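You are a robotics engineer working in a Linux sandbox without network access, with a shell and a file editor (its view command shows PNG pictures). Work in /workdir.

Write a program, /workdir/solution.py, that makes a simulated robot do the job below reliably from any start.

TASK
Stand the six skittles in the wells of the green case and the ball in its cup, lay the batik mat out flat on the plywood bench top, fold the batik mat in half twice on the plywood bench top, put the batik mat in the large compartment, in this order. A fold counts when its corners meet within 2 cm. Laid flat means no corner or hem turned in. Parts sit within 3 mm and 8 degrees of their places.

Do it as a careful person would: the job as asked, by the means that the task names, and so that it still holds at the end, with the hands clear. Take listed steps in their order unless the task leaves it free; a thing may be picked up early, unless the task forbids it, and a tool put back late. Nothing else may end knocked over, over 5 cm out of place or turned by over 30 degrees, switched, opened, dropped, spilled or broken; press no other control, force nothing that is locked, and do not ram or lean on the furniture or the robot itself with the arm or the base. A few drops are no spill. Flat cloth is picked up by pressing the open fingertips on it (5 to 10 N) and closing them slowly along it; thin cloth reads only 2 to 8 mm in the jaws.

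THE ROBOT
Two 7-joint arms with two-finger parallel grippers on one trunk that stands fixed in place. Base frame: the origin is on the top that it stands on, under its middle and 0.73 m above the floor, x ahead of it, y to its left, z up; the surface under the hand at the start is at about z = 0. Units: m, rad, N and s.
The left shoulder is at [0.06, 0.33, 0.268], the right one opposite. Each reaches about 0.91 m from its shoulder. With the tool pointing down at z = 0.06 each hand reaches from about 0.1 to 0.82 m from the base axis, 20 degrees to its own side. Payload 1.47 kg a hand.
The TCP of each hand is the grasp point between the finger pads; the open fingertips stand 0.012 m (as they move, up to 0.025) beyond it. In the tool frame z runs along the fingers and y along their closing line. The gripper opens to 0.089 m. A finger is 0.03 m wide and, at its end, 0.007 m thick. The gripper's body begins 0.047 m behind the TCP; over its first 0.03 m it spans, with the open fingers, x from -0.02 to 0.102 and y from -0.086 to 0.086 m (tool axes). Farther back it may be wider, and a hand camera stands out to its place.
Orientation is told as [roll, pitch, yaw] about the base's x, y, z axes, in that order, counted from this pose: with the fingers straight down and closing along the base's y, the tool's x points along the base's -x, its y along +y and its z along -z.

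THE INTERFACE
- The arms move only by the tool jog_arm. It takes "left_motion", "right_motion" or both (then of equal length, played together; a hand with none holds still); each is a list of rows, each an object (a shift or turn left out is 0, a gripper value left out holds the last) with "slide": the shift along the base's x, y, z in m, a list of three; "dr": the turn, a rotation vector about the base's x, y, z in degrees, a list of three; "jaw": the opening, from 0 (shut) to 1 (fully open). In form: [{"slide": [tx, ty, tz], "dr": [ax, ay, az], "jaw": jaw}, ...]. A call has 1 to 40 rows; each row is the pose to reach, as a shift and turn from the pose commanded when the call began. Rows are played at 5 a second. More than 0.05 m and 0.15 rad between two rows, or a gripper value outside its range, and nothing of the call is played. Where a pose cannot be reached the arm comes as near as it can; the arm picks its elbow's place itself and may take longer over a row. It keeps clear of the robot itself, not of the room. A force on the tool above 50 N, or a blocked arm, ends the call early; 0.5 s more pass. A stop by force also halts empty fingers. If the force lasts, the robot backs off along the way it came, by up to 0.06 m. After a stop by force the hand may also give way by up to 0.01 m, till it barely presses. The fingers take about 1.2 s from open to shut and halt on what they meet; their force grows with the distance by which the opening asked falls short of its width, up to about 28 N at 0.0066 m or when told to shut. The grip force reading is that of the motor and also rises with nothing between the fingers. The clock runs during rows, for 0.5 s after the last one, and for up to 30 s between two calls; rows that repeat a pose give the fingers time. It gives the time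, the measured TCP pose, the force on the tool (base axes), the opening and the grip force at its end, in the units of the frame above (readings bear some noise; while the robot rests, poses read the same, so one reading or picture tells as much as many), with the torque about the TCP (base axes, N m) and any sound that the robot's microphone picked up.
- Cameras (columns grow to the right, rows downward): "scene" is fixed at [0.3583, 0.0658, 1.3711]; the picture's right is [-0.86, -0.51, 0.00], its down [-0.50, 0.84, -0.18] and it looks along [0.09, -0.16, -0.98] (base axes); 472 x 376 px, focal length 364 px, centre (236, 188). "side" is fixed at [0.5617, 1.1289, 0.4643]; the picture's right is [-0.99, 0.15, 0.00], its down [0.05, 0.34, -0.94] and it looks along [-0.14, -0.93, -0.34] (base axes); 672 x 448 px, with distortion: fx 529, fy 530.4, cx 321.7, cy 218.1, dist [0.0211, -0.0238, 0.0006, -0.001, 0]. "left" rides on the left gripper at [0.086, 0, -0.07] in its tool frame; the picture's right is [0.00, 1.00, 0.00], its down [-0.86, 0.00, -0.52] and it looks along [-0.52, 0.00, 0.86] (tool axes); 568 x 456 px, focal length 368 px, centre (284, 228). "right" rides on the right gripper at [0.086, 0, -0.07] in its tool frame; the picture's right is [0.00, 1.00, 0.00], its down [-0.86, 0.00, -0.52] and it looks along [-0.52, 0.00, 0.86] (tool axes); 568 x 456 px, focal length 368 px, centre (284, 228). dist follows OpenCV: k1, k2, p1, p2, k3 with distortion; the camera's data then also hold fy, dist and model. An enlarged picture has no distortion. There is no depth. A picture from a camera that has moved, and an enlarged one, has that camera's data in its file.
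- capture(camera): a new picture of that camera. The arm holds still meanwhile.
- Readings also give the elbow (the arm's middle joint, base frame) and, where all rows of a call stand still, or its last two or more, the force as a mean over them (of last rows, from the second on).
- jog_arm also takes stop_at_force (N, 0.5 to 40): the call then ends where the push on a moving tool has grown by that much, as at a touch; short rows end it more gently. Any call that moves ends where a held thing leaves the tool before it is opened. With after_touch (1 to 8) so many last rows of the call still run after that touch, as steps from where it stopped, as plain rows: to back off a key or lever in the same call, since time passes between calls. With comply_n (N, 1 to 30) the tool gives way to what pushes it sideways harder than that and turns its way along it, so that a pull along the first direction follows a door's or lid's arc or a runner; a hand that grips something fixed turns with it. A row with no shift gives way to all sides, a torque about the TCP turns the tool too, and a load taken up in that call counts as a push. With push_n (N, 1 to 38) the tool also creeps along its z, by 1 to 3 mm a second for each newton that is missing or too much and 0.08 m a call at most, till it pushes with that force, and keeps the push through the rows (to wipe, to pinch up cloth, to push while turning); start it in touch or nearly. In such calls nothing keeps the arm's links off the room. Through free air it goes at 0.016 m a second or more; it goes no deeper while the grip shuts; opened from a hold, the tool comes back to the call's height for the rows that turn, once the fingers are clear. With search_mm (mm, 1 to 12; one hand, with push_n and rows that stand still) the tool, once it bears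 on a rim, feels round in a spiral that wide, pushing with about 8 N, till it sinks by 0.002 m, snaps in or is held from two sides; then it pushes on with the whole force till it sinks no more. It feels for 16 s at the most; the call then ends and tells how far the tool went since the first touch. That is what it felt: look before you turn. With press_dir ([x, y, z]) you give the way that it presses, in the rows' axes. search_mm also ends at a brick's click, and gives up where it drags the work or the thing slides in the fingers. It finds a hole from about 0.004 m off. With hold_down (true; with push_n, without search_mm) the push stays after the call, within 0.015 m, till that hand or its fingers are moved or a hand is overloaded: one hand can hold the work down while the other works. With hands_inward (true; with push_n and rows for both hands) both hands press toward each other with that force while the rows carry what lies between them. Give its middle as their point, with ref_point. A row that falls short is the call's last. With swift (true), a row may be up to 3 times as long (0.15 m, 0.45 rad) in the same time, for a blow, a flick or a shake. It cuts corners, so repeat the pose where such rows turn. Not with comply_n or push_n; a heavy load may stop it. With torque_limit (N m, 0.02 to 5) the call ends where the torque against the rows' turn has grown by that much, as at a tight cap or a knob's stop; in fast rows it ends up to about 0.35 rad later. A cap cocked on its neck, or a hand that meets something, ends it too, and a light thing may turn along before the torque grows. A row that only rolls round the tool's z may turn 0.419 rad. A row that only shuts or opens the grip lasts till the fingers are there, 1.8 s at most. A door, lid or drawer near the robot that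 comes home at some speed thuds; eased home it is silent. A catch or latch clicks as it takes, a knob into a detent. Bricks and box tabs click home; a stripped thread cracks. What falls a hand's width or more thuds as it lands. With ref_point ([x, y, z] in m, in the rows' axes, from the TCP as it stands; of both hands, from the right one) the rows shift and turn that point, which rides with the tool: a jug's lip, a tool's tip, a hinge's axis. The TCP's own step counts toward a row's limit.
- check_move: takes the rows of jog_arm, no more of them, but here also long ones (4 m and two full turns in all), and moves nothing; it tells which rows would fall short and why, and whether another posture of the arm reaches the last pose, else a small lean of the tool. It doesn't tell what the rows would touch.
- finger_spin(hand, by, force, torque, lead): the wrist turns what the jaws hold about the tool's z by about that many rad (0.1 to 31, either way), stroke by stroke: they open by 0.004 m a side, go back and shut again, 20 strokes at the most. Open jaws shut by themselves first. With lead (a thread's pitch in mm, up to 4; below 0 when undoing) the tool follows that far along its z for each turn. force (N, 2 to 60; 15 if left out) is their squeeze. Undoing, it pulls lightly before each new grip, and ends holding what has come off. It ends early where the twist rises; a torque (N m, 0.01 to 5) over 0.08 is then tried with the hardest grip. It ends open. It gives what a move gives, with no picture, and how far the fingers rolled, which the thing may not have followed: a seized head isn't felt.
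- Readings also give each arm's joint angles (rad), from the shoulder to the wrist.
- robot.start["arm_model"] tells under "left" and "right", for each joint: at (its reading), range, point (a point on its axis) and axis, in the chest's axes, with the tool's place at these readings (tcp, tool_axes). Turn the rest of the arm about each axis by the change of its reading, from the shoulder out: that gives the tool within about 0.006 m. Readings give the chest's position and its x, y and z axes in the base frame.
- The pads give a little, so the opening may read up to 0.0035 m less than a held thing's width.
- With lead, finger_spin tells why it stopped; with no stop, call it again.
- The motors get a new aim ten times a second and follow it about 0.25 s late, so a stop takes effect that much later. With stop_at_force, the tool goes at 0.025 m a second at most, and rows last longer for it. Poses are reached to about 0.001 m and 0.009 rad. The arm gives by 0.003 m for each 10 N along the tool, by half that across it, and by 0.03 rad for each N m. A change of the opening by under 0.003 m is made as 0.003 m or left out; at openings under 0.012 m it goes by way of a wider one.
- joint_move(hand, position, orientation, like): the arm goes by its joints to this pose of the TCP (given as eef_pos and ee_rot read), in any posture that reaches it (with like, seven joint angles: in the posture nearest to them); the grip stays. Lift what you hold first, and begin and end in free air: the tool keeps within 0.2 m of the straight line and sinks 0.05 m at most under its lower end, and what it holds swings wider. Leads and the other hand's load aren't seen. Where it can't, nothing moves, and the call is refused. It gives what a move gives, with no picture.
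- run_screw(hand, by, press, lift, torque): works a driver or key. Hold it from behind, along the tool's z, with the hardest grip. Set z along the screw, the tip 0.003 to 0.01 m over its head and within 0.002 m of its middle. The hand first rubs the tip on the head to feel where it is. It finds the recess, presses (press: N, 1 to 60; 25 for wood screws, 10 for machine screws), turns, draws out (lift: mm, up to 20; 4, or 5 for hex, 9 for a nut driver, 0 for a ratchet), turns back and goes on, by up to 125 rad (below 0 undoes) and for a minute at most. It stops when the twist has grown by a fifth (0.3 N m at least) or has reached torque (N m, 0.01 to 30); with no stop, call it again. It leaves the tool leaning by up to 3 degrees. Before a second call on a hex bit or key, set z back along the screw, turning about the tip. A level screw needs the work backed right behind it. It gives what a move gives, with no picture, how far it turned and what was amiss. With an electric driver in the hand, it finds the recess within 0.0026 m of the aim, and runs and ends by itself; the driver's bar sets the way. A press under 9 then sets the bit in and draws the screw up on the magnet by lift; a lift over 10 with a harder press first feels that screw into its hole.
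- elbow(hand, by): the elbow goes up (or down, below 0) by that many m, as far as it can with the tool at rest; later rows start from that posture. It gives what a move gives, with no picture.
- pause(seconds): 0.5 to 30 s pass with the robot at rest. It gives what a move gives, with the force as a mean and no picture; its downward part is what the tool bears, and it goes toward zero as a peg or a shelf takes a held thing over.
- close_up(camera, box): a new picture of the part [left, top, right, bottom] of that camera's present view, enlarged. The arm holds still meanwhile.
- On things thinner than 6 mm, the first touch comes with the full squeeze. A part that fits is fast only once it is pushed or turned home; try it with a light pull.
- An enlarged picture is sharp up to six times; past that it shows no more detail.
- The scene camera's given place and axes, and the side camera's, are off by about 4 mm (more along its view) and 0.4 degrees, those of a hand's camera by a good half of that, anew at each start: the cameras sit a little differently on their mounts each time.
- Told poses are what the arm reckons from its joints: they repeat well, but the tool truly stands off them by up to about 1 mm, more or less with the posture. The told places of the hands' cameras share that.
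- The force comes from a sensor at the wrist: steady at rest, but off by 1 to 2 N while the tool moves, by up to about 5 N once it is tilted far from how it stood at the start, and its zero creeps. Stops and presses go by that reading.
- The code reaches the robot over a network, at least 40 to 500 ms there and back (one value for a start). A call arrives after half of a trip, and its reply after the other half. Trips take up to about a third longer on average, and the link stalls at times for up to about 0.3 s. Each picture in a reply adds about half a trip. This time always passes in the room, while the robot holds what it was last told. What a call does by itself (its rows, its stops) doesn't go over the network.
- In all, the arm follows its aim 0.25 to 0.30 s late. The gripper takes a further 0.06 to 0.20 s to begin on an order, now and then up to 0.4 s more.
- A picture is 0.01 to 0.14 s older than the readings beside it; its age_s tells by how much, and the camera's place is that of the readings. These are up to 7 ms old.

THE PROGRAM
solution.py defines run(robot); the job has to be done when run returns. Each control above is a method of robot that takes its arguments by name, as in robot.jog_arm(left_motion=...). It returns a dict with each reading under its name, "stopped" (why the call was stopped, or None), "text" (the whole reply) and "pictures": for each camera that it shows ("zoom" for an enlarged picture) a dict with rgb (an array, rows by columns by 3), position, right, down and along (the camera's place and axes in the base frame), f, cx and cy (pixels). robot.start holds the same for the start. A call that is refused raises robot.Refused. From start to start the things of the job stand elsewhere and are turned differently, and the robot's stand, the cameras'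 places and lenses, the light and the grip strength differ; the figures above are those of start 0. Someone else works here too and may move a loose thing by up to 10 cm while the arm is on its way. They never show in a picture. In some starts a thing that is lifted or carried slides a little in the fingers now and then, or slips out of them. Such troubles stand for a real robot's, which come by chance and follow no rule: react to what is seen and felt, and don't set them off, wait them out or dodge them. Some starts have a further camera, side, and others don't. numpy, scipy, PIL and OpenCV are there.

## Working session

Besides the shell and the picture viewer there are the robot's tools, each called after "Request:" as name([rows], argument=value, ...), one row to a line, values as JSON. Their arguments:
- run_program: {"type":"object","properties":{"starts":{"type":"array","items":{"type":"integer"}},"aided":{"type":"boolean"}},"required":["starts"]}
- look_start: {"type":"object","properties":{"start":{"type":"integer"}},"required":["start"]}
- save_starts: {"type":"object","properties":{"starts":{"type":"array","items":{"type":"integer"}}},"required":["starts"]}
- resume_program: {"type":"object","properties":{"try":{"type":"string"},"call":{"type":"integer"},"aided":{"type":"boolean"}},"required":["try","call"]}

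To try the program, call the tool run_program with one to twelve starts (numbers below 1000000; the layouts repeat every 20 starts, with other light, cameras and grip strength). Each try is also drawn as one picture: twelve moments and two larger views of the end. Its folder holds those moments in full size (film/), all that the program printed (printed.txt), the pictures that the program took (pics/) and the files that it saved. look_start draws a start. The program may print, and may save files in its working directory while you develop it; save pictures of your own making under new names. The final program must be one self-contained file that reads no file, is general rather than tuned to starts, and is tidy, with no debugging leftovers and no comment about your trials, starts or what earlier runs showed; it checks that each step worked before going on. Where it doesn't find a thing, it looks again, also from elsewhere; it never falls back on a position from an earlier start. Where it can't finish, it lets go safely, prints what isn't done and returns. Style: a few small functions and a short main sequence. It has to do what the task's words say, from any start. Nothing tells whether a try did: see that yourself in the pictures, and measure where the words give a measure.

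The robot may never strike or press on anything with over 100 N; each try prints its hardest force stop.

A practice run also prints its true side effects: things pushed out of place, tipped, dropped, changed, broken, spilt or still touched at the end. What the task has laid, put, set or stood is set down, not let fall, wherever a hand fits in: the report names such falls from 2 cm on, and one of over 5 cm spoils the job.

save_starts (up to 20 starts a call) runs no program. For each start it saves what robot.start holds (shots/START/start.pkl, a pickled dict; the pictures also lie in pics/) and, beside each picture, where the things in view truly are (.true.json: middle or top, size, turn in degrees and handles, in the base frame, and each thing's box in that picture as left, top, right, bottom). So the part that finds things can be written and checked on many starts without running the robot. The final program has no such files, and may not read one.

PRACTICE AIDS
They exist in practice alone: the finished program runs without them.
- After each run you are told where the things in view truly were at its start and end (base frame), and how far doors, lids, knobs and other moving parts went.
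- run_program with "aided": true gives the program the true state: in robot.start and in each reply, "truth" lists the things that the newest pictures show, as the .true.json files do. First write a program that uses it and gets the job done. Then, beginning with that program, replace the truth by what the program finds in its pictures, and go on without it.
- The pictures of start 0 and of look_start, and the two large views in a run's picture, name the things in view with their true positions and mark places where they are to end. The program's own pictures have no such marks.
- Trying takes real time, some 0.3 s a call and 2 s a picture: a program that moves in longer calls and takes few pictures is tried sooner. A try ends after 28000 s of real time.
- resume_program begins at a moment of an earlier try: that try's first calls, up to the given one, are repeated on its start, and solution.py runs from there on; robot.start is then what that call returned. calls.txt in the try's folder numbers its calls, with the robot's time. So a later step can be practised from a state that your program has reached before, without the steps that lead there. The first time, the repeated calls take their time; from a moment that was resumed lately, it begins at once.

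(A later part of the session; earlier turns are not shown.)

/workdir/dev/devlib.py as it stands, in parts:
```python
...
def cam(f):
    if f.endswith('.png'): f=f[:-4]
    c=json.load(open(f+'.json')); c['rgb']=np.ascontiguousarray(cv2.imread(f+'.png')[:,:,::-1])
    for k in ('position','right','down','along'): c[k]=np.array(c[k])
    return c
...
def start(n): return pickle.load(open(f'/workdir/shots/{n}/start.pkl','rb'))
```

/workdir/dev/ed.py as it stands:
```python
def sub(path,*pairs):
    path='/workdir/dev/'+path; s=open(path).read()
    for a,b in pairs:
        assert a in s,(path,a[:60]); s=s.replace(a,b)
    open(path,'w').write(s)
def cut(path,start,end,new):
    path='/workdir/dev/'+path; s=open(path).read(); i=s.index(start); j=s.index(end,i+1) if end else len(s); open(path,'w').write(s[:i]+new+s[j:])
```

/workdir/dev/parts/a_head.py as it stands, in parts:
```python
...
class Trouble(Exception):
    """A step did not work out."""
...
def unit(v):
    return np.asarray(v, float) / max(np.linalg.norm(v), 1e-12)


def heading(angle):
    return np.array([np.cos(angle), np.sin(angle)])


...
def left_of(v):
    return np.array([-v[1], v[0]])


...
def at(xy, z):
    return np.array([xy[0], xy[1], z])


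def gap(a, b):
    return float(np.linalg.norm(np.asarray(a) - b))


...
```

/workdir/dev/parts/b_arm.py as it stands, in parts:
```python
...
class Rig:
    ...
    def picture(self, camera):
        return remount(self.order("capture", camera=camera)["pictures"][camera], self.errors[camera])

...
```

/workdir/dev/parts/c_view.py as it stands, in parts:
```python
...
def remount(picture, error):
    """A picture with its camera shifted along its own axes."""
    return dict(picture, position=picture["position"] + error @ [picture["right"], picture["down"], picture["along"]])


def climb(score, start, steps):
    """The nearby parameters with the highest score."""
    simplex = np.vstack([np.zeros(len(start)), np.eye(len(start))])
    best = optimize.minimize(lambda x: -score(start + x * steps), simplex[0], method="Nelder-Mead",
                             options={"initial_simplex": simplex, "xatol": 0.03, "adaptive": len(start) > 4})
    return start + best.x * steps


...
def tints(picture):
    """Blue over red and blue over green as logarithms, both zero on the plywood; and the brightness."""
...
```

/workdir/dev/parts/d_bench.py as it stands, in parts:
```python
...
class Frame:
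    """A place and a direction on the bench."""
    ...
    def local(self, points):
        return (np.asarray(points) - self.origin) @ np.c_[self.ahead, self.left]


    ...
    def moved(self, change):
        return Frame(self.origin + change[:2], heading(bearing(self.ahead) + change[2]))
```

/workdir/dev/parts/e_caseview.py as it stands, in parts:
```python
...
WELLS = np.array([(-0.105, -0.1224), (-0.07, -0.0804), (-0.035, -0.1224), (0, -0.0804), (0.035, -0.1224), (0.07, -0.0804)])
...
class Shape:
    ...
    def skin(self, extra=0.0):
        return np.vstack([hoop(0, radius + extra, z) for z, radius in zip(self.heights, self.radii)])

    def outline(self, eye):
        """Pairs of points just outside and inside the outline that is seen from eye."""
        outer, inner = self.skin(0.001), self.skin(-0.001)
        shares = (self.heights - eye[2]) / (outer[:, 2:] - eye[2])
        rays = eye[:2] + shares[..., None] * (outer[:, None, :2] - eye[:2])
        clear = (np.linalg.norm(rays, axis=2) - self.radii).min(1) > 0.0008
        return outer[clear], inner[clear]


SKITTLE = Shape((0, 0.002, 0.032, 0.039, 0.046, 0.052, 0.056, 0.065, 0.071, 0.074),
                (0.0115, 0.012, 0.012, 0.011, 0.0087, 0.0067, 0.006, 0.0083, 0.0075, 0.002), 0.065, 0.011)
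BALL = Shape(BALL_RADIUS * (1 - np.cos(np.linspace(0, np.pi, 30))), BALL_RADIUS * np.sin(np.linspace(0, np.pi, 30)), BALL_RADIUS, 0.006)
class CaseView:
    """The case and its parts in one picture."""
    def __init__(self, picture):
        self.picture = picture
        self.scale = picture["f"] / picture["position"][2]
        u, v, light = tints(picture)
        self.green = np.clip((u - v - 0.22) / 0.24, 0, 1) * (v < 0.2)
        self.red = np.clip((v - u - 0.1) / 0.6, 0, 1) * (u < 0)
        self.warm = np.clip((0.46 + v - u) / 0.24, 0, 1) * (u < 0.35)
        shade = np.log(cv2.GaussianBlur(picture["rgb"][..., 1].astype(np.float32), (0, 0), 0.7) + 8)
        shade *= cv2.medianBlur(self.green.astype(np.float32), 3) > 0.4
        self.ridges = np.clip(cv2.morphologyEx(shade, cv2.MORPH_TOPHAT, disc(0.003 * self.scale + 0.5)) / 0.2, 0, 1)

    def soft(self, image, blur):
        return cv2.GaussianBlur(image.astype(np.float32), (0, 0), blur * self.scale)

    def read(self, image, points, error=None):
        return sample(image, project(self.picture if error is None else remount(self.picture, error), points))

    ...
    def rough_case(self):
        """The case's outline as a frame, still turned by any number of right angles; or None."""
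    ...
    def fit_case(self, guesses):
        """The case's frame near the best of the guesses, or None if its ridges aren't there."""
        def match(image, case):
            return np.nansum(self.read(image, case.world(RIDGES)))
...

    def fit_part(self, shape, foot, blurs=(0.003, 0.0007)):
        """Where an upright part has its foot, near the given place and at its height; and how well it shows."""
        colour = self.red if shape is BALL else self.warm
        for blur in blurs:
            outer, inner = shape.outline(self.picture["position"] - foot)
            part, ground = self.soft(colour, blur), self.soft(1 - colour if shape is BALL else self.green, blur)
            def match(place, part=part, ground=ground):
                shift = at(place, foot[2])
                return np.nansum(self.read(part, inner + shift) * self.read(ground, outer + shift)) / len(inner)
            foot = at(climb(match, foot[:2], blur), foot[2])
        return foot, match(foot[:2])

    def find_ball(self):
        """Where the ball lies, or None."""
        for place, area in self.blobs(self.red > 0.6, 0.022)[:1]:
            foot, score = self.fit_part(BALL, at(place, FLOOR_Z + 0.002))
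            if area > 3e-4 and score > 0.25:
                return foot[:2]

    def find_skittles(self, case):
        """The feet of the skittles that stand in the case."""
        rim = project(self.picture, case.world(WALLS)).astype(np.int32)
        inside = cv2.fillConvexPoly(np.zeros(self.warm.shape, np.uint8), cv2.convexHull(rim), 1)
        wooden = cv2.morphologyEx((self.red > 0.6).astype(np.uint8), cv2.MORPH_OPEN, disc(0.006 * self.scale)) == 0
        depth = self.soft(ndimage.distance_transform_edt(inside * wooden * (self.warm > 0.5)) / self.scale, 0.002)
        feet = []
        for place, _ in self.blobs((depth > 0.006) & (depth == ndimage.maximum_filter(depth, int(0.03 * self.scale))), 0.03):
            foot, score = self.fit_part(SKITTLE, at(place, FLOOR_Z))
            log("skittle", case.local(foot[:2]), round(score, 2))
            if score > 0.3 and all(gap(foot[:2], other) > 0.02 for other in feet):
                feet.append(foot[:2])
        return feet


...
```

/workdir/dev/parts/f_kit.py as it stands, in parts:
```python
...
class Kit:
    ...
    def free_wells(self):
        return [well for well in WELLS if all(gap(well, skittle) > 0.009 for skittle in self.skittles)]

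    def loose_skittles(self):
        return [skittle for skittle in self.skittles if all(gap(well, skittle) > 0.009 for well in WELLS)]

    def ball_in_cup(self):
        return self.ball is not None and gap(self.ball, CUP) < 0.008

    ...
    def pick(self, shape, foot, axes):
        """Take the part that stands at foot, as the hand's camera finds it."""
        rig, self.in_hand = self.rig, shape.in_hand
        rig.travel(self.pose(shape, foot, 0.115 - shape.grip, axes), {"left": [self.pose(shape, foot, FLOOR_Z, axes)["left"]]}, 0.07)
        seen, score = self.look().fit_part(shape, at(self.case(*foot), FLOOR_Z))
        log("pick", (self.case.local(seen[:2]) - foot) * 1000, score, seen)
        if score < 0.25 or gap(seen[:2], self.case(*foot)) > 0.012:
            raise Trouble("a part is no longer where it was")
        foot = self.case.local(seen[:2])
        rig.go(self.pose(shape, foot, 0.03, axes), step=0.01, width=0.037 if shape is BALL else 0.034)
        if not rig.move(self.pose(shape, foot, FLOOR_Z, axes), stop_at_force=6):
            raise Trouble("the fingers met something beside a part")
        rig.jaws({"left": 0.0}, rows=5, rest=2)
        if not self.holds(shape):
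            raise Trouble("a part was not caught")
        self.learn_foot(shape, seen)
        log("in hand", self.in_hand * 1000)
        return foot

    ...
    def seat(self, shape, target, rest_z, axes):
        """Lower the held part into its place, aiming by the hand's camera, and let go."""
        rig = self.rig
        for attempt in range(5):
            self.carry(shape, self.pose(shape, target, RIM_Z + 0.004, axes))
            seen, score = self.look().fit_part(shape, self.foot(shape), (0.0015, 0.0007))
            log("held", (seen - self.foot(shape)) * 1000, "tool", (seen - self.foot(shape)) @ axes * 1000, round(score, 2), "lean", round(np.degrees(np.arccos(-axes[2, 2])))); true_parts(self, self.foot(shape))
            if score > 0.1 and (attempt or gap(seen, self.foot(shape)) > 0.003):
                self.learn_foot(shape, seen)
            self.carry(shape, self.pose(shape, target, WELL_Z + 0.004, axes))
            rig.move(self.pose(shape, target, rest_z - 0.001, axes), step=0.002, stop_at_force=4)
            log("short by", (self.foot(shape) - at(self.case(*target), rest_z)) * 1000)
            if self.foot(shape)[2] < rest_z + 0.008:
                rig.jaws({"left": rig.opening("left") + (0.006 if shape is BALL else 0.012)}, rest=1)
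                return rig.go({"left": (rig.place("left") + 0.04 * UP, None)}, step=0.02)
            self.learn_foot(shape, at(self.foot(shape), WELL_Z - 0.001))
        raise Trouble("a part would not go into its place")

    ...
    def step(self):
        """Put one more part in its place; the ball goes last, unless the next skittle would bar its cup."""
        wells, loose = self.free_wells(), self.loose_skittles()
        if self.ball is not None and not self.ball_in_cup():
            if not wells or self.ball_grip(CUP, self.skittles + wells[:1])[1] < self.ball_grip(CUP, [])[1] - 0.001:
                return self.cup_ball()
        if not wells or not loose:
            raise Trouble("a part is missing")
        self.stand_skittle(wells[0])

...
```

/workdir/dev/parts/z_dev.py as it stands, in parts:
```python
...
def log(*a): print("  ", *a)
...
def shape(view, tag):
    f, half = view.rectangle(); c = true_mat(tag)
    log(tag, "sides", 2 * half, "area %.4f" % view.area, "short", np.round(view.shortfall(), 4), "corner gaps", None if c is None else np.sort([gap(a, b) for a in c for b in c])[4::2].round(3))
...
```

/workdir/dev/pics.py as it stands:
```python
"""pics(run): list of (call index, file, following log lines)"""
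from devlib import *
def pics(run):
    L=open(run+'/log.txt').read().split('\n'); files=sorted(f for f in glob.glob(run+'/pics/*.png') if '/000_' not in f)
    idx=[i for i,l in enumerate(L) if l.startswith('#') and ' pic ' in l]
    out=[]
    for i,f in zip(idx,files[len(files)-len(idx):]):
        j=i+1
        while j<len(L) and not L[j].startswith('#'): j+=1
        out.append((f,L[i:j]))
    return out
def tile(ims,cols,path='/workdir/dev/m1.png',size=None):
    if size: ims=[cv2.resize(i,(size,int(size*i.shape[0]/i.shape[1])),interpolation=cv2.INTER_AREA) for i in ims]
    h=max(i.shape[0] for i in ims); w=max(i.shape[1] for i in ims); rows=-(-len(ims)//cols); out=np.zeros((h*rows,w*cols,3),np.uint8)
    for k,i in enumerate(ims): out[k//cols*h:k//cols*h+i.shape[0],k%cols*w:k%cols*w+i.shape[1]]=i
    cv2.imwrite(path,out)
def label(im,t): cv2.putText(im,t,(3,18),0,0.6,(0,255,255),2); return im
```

View /workdir/dev/m1.png

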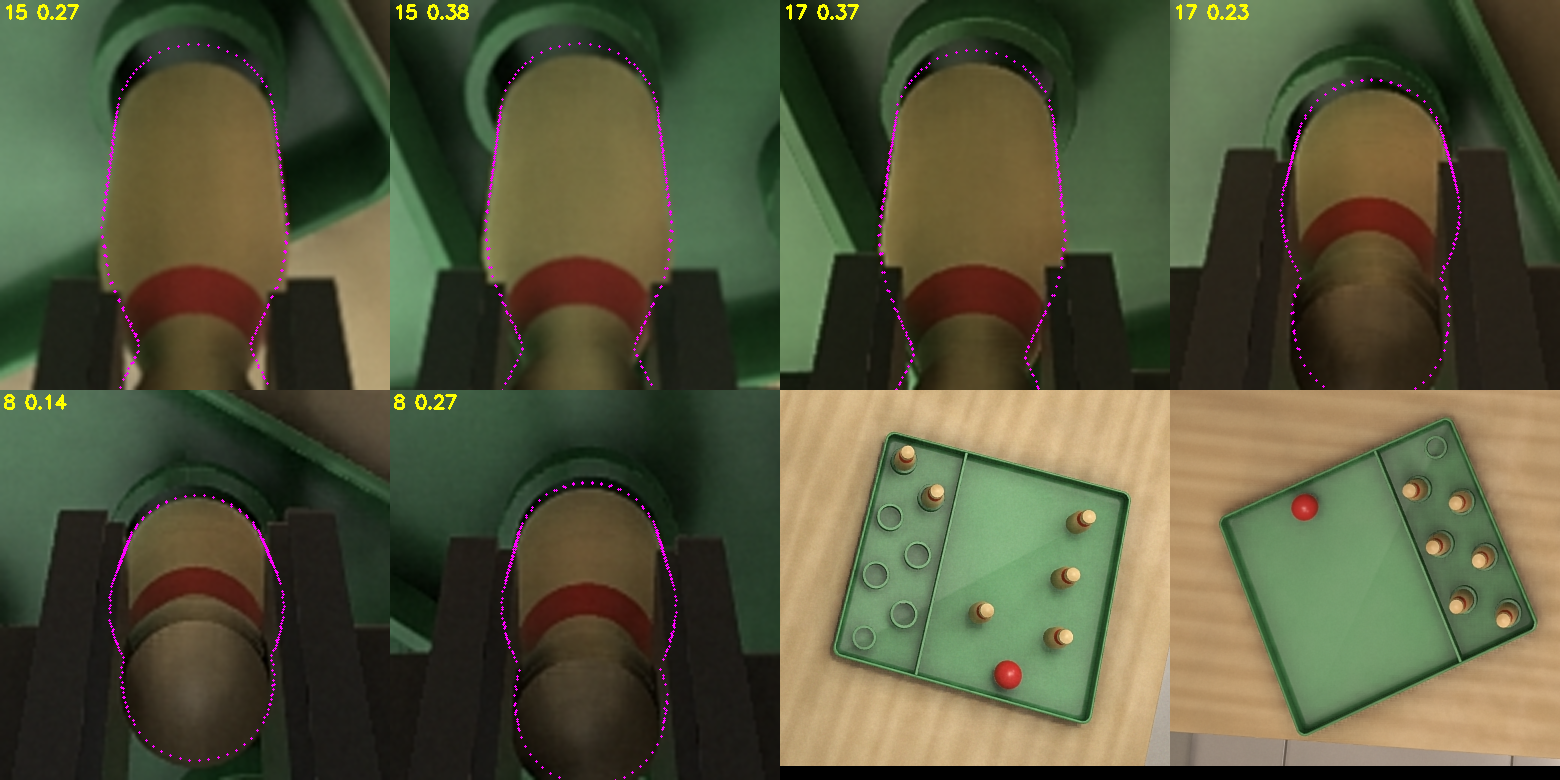

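```bash
cd /workdir/dev; python3 - <<'E'
from ed import *
sub('parts/e_caseview.py',("np.clip((0.46 + v - u) / 0.24, 0, 1) * (u < 0.35)","np.clip((0.33 - u) / 0.24, 0, 1)"))
cut('parts/e_caseview.py','        colour = self.red if','    def find_ball','''        def match(image, place):
            shift = at(place, foot[2])
            return np.nansum(self.read(image, inner + shift) * (1 - self.read(image, outer + shift))) / len(inner)
        colour = self.red if shape is BALL else self.warm
        for blur in blurs:
            (outer, inner), image = shape.outline(self.picture["position"] - foot, 0.001), self.soft(colour, blur)
            foot = at(climb(lambda place: match(image, place), foot[:2], blur), foot[2])
        outer, inner = shape.outline(self.picture["position"] - foot, 0.0025)
        return foot, match(colour, foot[:2])

''')
sub('parts/e_caseview.py',('def outline(self, eye):','def outline(self, eye, margin):'),('self.skin(0.001), self.skin(-0.001)','self.skin(margin), self.skin(-margin)'),('> 0.0008','> 0.8 * margin'))
E
cat > t.py <<'E'
from pics import *
import re, devlib
def nums(l): return [float(x) for x in re.findall(r'-?\d+\.?\d*(?:e-?\d+)?',l)]
H=[]
for run in sorted(glob.glob('/workdir/runs/020_start*'))+['/workdir/runs/019_start2']:
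    L=open(run+'/log.txt').read(); err=np.array(nums(re.search(r'calibrated.*',L)[0])[3:6])/1000; sc=[]; cnt=[]; off=[]
    devlib.log=lambda *a:sc.append(float(a[2]))
    for f in sorted(glob.glob(run+'/pics/*_zoom.png'))[:8]:
        v=CaseView(cam(f)); r=v.rough_case(); c=v.fit_case([r.moved((0,0,k*np.pi/2)) for k in range(4)]); s=v.find_skittles(c); cnt.append(len(s))
        off+=[d for d in (min(gap(c.local(p),w) for w in WELLS) for p in s) if d<0.02]
    hs=[]
    if '020' in run and '15' not in run:
      for f,ls in pics(run):
        if any('held' in l for l in ls) and not any('ball' in l for l in ls):
            foot=np.array(nums([l for l in ls if 'TRUE' in l][0])[-3:]); c=remount(cam(f),err); v=CaseView(c)
            seen,s=v.fit_part(SKITTLE,foot,(0.0015,0.0007)); fw=unit(-c['down'][:2]); d=(seen-foot)[:2]*1000; hs.append((d@fw,d@left_of(fw),s))
    print(run[-8:],cnt,np.sort(sc)[:4].round(2),'well off max %.1f'%(1000*max(off)), 'held',np.mean(hs,0).round(2) if hs else '',np.std(hs,0).round(2) if hs else '')
E
time python3 t.py
```

```text
_start10 [6, 6, 6, 6, 6, 6, 6, 6] [1. 1. 1. 1.] well off max 2.5 held [ 1.72 -0.03  0.62] [0.83 0.49 0.07]
_start13 [6, 6, 6, 6, 6, 6, 6, 6] [0.93 0.94 0.94 0.94] well off max 3.5 held [1.54 0.01 0.62] [0.81 0.43 0.03]
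_start14 [6, 6, 6, 6, 6, 6, 6, 6] [0.88 0.89 0.91 0.93] well off max 4.0 held [1.1  0.08 0.61] [0.73 0.55 0.04]
_start15 [6, 6, 6, 6, 5, 3, 3] [0.35 0.41 0.41 0.49] well off max 12.4 held  
_start16 [6, 6, 6, 6, 6, 6, 6, 6] [0.91 0.92 0.93 0.93] well off max 2.5 held [ 1.34 -0.02  0.65] [0.78 0.46 0.06]
_start17 [6, 6, 6, 6, 6, 6, 6, 6] [0.76 0.77 0.77 0.77] well off max 3.2 held [2.42 0.13 0.63] [1.21 0.37 0.09]
_start18 [6, 6, 6, 6, 6, 6, 6, 6] [0.87 0.87 0.87 0.87] well off max 3.2 held [1.58 0.14 0.61] [0.53 0.35 0.03]
0_start4 [6, 6, 6, 6, 6, 6, 6, 6] [0.98 0.98 0.98 0.98] well off max 2.7 held [ 2.01 -0.27  0.55] [0.73 0.43 0.06]
0_start5 [6, 6, 6, 6, 6, 6, 6, 6] [0.97 0.98 0.98 0.98] well off max 2.9 held [2.86 0.15 0.68] [2.03 0.49 0.06]
0_start6 [6, 6, 6, 6, 6, 6, 6, 6] [0.99 0.99 0.99 0.99] well off max 2.0 held [1.18 0.22 0.6 ] [0.49 0.47 0.03]
0_start8 [6, 6, 6, 6, 6, 6, 6, 6] [0.99 0.99 0.99 0.99] well off max 0.9 held [0.87 0.23 0.65] [0.67 0.49 0.04]
0_start9 [6, 6, 6, 6, 6, 6, 6, 6] [1. 1. 1. 1.] well off max 1.8 held [1.13 0.15 0.72] [1.16 0.39 0.07]
9_start2 [6, 6, 6, 7, 6, 6, 6, 7] [0.39 0.39 0.39 0.4 ] well off max 1.6 held  
real	0m23.546s
user	0m22.284s
sys	0m1.257s
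```

```bash
cd /workdir/dev; cat > t.py <<'E'
from pics import *
import re
def nums(l): return [float(x) for x in re.findall(r'-?\d+\.?\d*(?:e-?\d+)?',l)]
np.set_printoptions(precision=2)
for n in (5,17,8,9,4):
    run=f'/workdir/runs/020_start{n}'; L=open(run+'/log.txt').read(); err=np.array(nums(re.search(r'calibrated.*',L)[0])[3:6])/1000
    held=[(f,ls) for f,ls in pics(run) if any('held' in l for l in ls) and not any('ball' in l for l in ls)]
    for f,ls in held[:6:2]:
        foot=np.array(nums([l for l in ls if 'TRUE' in l][0])[-3:]); c=remount(cam(f),err); v=CaseView(c); u,w,l=tints(c)
        fw=at(unit(-c['down'][:2]),0); P=foot+np.outer(0.012+np.arange(-4,7)*0.001,fw)
        print(n,'u',v.read(u,P),'R',v.read(c['rgb'][...,0].astype(float),P).round().astype(int),round((v.fit_part(SKITTLE,foot,(0.0015,0.0007))[0]-foot)@fw*1000,1))
E
python3 t.py
```

```text
5 u [-0.2  -0.22 -0.22 -0.2  -0.12 -0.02  0.3   0.38  0.4   0.37  0.36] R [113 109 107 109 110  54  32  28  27  27  29] 7.3
5 u [-0.09 -0.08 -0.08 -0.01  0.11  0.35  0.41  0.42  0.44  0.44  0.46] R [123 118 112 112  71  47  47  54  85  83  70] 1.7
5 u [-0.13 -0.13 -0.1   0.05  0.28  0.42  0.44  0.43  0.43  0.41  0.45] R [114 110 108  97  57  55  54  53  71  67  70] 1.3
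17 u [-0.19 -0.18 -0.16 -0.04  0.26  0.42  0.42  0.43  0.43  0.43  0.42] R [107 103 104  97  75  67  62  58  56  54  51] 1.8
17 u [-0.09 -0.07 -0.06  0.05  0.23  0.43  0.46  0.45  0.47  0.46  0.48] R [109 107 102  98  55  51  50  49  55  48  51] 1.4
17 u [-0.13 -0.09 -0.07  0.03  0.06  0.34  0.38  0.37  0.38  0.44  0.46] R [116 110 102  96  37  26  26  29  29  43  22] 4.2
8 u [-0.16 -0.16 -0.14 -0.04  0.17  0.44  0.46  0.47  0.45  0.42  0.43] R [101  96  92  88  35  28  27  23  26  27  27] 1.1
8 u [-0.16 -0.15 -0.13 -0.02  0.11  0.48  0.49  0.48  0.48  0.45  0.46] R [91 84 78 79 18 15 16 15 30 26 27] 1.0
8 u [-0.17 -0.16 -0.11  0.03  0.24  0.43  0.44  0.44  0.45  0.46  0.45] R [105  95  90  82  18  19  37  35  41  24  33] -0.1
9 u [-0.29 -0.25 -0.22 -0.25 -0.18 -0.05  0.25  0.36  0.37  0.38  0.39] R [117 118 112  99  98  64  25  28  25  44  46] 2.9
9 u [-0.2  -0.21 -0.15  0.02  0.33  0.44  0.42  0.43  0.39  0.38  0.41] R [75 69 59 36 25 27 18 21 26 38 41] 0.1
9 u [-0.25 -0.26 -0.25 -0.14  0.09  0.48  0.4   0.43  0.4   0.39  0.37] R [77 70 68 66 27 17 18 19 23 33 36] 1.7
4 u [-0.3  -0.28 -0.26 -0.2  -0.07  0.18  0.37  0.37  0.4   0.44  0.43] R [140 136 128 123  94  38  28  28  26  25  16] 1.9
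4 u [-0.32 -0.31 -0.28 -0.14  0.12  0.35  0.38  0.37  0.43  0.48  0.46] R [131 125 120 110  63  42  35  33  20  15  18] 3.5
4 u [-0.34 -0.33 -0.29 -0.18  0.02  0.37  0.39  0.39  0.39  0.4   0.44] R [121 111 102  88  37  25  27  51  51  44  17] 1.7
```

```bash
cd /workdir/dev; python3 - <<'E'
from ed import *
sub('parts/e_caseview.py',("        shade = np.log(","        self.glow = np.maximum(picture[\"rgb\"][..., 0] - 1.05 * picture[\"rgb\"][..., 2], 0)\n        shade = np.log("))
cut('parts/e_caseview.py','    def fit_part','    def find_ball','''    def fit_part(self, shape, foot, blur=0.003):
        """Where an upright part has its foot, near the given place and at its height; and how well it shows."""
        def contrast(image, place):
            shift = at(place, foot[2])
            return np.nansum(np.maximum(self.read(image, inner + shift) - self.read(image, outer + shift), 0)) / len(inner)
        colour = self.red if shape is BALL else self.warm
        for image, margin in ((self.soft(colour, blur), blur), (self.soft(self.glow, 0.0005), 0.0007)):
            outer, inner = shape.outline(self.picture["position"] - foot, margin)
            foot = at(climb(lambda place: contrast(image, place), foot[:2], margin), foot[2])
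        outer, inner = shape.outline(self.picture["position"] - foot, 0.0025)
        return foot, contrast(colour, foot[:2])

''')
sub('parts/e_caseview.py',('if score > 0.3 and all','if score > 0.62 and all'),('score > 0.25','score > 0.5'))
sub('parts/f_kit.py',('(0.0015, 0.0007))','0.0015)'))
E
cat > t.py <<'E'
from pics import *
import re, devlib
def nums(l): return [float(x) for x in re.findall(r'-?\d+\.?\d*(?:e-?\d+)?',l)]
H=[]; S0=np.array([(-0.09,0.005),(-0.022,0.01),(0.046,0.005),(-0.085,0.095),(-0.017,0.09),(0.051,0.095)])
for run in sorted(glob.glob('/workdir/runs/020_start*'))+['/workdir/runs/019_start2']:
    L=open(run+'/log.txt').read(); err=np.array(nums(re.search(r'calibrated.*',L)[0])[3:6])/1000; sc=[]; cnt=[]; off=[]
    devlib.log=lambda *a:sc.append(float(a[2]))
    for f in sorted(glob.glob(run+'/pics/*_zoom.png'))[:8:1]:
        v=CaseView(cam(f)); r=v.rough_case(); c=v.fit_case([r.moved((0,0,k*np.pi/2)) for k in range(4)]); s=v.find_skittles(c); cnt.append(len(s))
        off+=[d for d in (min(gap(c.local(p),w) for w in WELLS) for p in s) if d<0.02]
    hs=[]; ps=[]
    if '020' in run and '15' not in run:
      for f,ls in pics(run):
        if any('held' in l for l in ls) and not any('ball' in l for l in ls):
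            foot=np.array(nums([l for l in ls if 'TRUE' in l][0])[-3:]); c=remount(cam(f),err); v=CaseView(c)
            seen,s=v.fit_part(SKITTLE,foot,0.0015); fw=unit(-c['down'][:2]); d=(seen-foot)[:2]*1000; hs.append((d@fw,d@left_of(fw),s))
        if any('   pick' in l for l in ls):
            foot=np.array(nums([l for l in ls if '   pick' in l][0])[-3:]); p=remount(cam(f),err); v=CaseView(p); k=v.fit_case([Frame(*(lambda a:(a[:2],heading(np.radians(a[2]))))(nums(re.search(r'calibrated.*',L)[0])))])
            s0=min(S0,key=lambda s:gap(k(*s),foot[:2]))
            if gap(k(*s0),foot[:2])<0.01:
                seen,s=v.fit_part(SKITTLE,foot+[0.003,0.002,0]); fw=unit(-p['down'][:2]); d=(seen[:2]-k(*s0))*1000; e=(foot[:2]-k(*s0))*1000; ps.append((d@fw,d@left_of(fw),s,e@fw))
    print(run[-8:],cnt,np.sort(sc)[:2].round(2),'off %.1f'%(1000*max(off)), 'held',np.mean(hs,0).round(1) if hs else '',np.std(hs,0).round(1) if hs else '','pick',np.mean(ps,0).round(1) if hs else '',np.std(ps,0).round(1) if hs else '')
E
time python3 t.py
```

```text
_start10 [6, 6, 6, 6, 6, 6, 6, 6] [0.98 0.98] off 1.9 held [0.8 0.  0.6] [0.6 0.4 0.1] pick [-0.7 -0.3  1.  -0.8] [0.4 0.3 0.  0.6]
_start13 [6, 6, 6, 6, 6, 6, 6, 6] [0.92 0.92] off 2.6 held [1.1 0.1 0.6] [0.5 0.4 0. ] pick [-1.  -0.5  1.  -0.9] [0.2 0.3 0.  0.4]
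_start14 [6, 6, 6, 6, 6, 6, 6, 6] [0.92 0.92] off 3.2 held [0.6 0.2 0.6] [0.3 0.5 0. ] pick [-0.6 -0.2  1.  -0.6] [0.4 0.2 0.  0.4]
_start15 [6, 6, 6, 5, 2, 2, 1] [0.25 0.36] off 1.4 held   pick  
_start16 [6, 6, 6, 6, 6, 6, 6, 6] [0.94 0.96] off 1.9 held [0.4 0.1 0.6] [0.9 0.4 0.1] pick [-0.5  0.2  1.  -0.3] [0.3 0.3 0.  0.4]
_start17 [6, 6, 6, 6, 6, 6, 6, 6] [0.88 0.89] off 2.3 held [0.5 0.2 0.6] [0.4 0.4 0.1] pick [-1.4 -0.1  1.  -0.9] [0.3 0.3 0.  0.4]
_start18 [6, 6, 6, 6, 6, 6, 6, 6] [0.88 0.88] off 2.1 held [0.8 0.2 0.6] [0.4 0.4 0. ] pick [-0.7 -0.4  1.  -0.6] [0.4 0.3 0.  0.4]
0_start4 [6, 6, 6, 6, 6, 6, 6, 6] [0.98 0.98] off 2.1 held [ 0.6 -0.3  0.5] [0.5 0.4 0.1] pick [-1.  -0.4  1.  -0.9] [0.2 0.2 0.  0.3]
0_start5 [6, 6, 6, 6, 6, 6, 6, 6] [0.98 0.98] off 2.2 held [1.1 0.2 0.7] [0.6 0.5 0.1] pick [-1.   0.   1.  -0.4] [0.4 0.3 0.  0.4]
0_start6 [6, 6, 6, 6, 6, 6, 6, 6] [0.96 0.96] off 1.2 held [0.5 0.3 0.6] [0.6 0.5 0. ] pick [-0.5  0.2  1.  -0.6] [0.4 0.2 0.  0.4]
0_start8 [6, 6, 6, 6, 6, 6, 6, 6] [0.99 0.99] off 0.7 held [0.  0.2 0.6] [0.5 0.5 0.1] pick [-0.9  0.1  1.  -0.6] [0.2 0.2 0.  0.2]
0_start9 [6, 6, 6, 6, 6, 6, 6, 6] [0.99 0.99] off 1.3 held [0.7 0.2 0.7] [0.6 0.4 0.1] pick [-1.  -0.3  1.  -1. ] [0.5 0.2 0.  0.6]
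9_start2 [6, 5, 5, 4, 5, 5, 4, 4] [0.33 0.34] off 0.7 held   pick  
real	0m28.869s
user	0m27.300s
sys	0m1.518s
```

```bash
cd /workdir/dev; python3 - <<'E'
from ed import *
sub('parts/f_kit.py',('if score > 0.1 and (attempt or gap(seen, self.foot(shape)) > 0.003):','if score > 0.35:'),('if score < 0.25 or gap','if score < 0.6 or gap'),
('''        if not wells or not loose:
            raise Trouble("a part is missing")
''',''),('''        wells, loose = self.free_wells(), self.loose_skittles()
        if self.ball is not None and not self.ball_in_cup():''','''        if len(self.skittles) < len(WELLS) or self.ball is None:
            raise Trouble("a part is missing")
        wells = self.free_wells()
        if not self.ball_in_cup():'''))
E
cat > t.py <<'E'
from pics import *
ims=[]
for n in (5,6,10,12):
    P=pics(f'/workdir/runs/017_start{n}'); k=[i for i,(f,ls) in enumerate(P) if any('fold sides' in l for l in ls)]
    for i in k[:1]:
        ims.append(label(cam(P[i-1][0])['rgb'][:,:,::-1].copy(),str(n))); ims.append(cam(P[i][0])['rgb'][:,:,::-1].copy())
tile(ims,4,size=400)
print([ 'side' in start(n)['pictures'] for n in range(20)])
E
python3 t.py; ls ../runs/015_start11/pics | head -8
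```

```text
[True, True, True, True, True, True, True, True, True, True, True, True, True, True, True, True, True, True, True, True]
120_scene.json
120_scene.png
121_scene.json
121_scene.png
122_zoom.json
122_zoom.png
126_left.json
126_left.png
```

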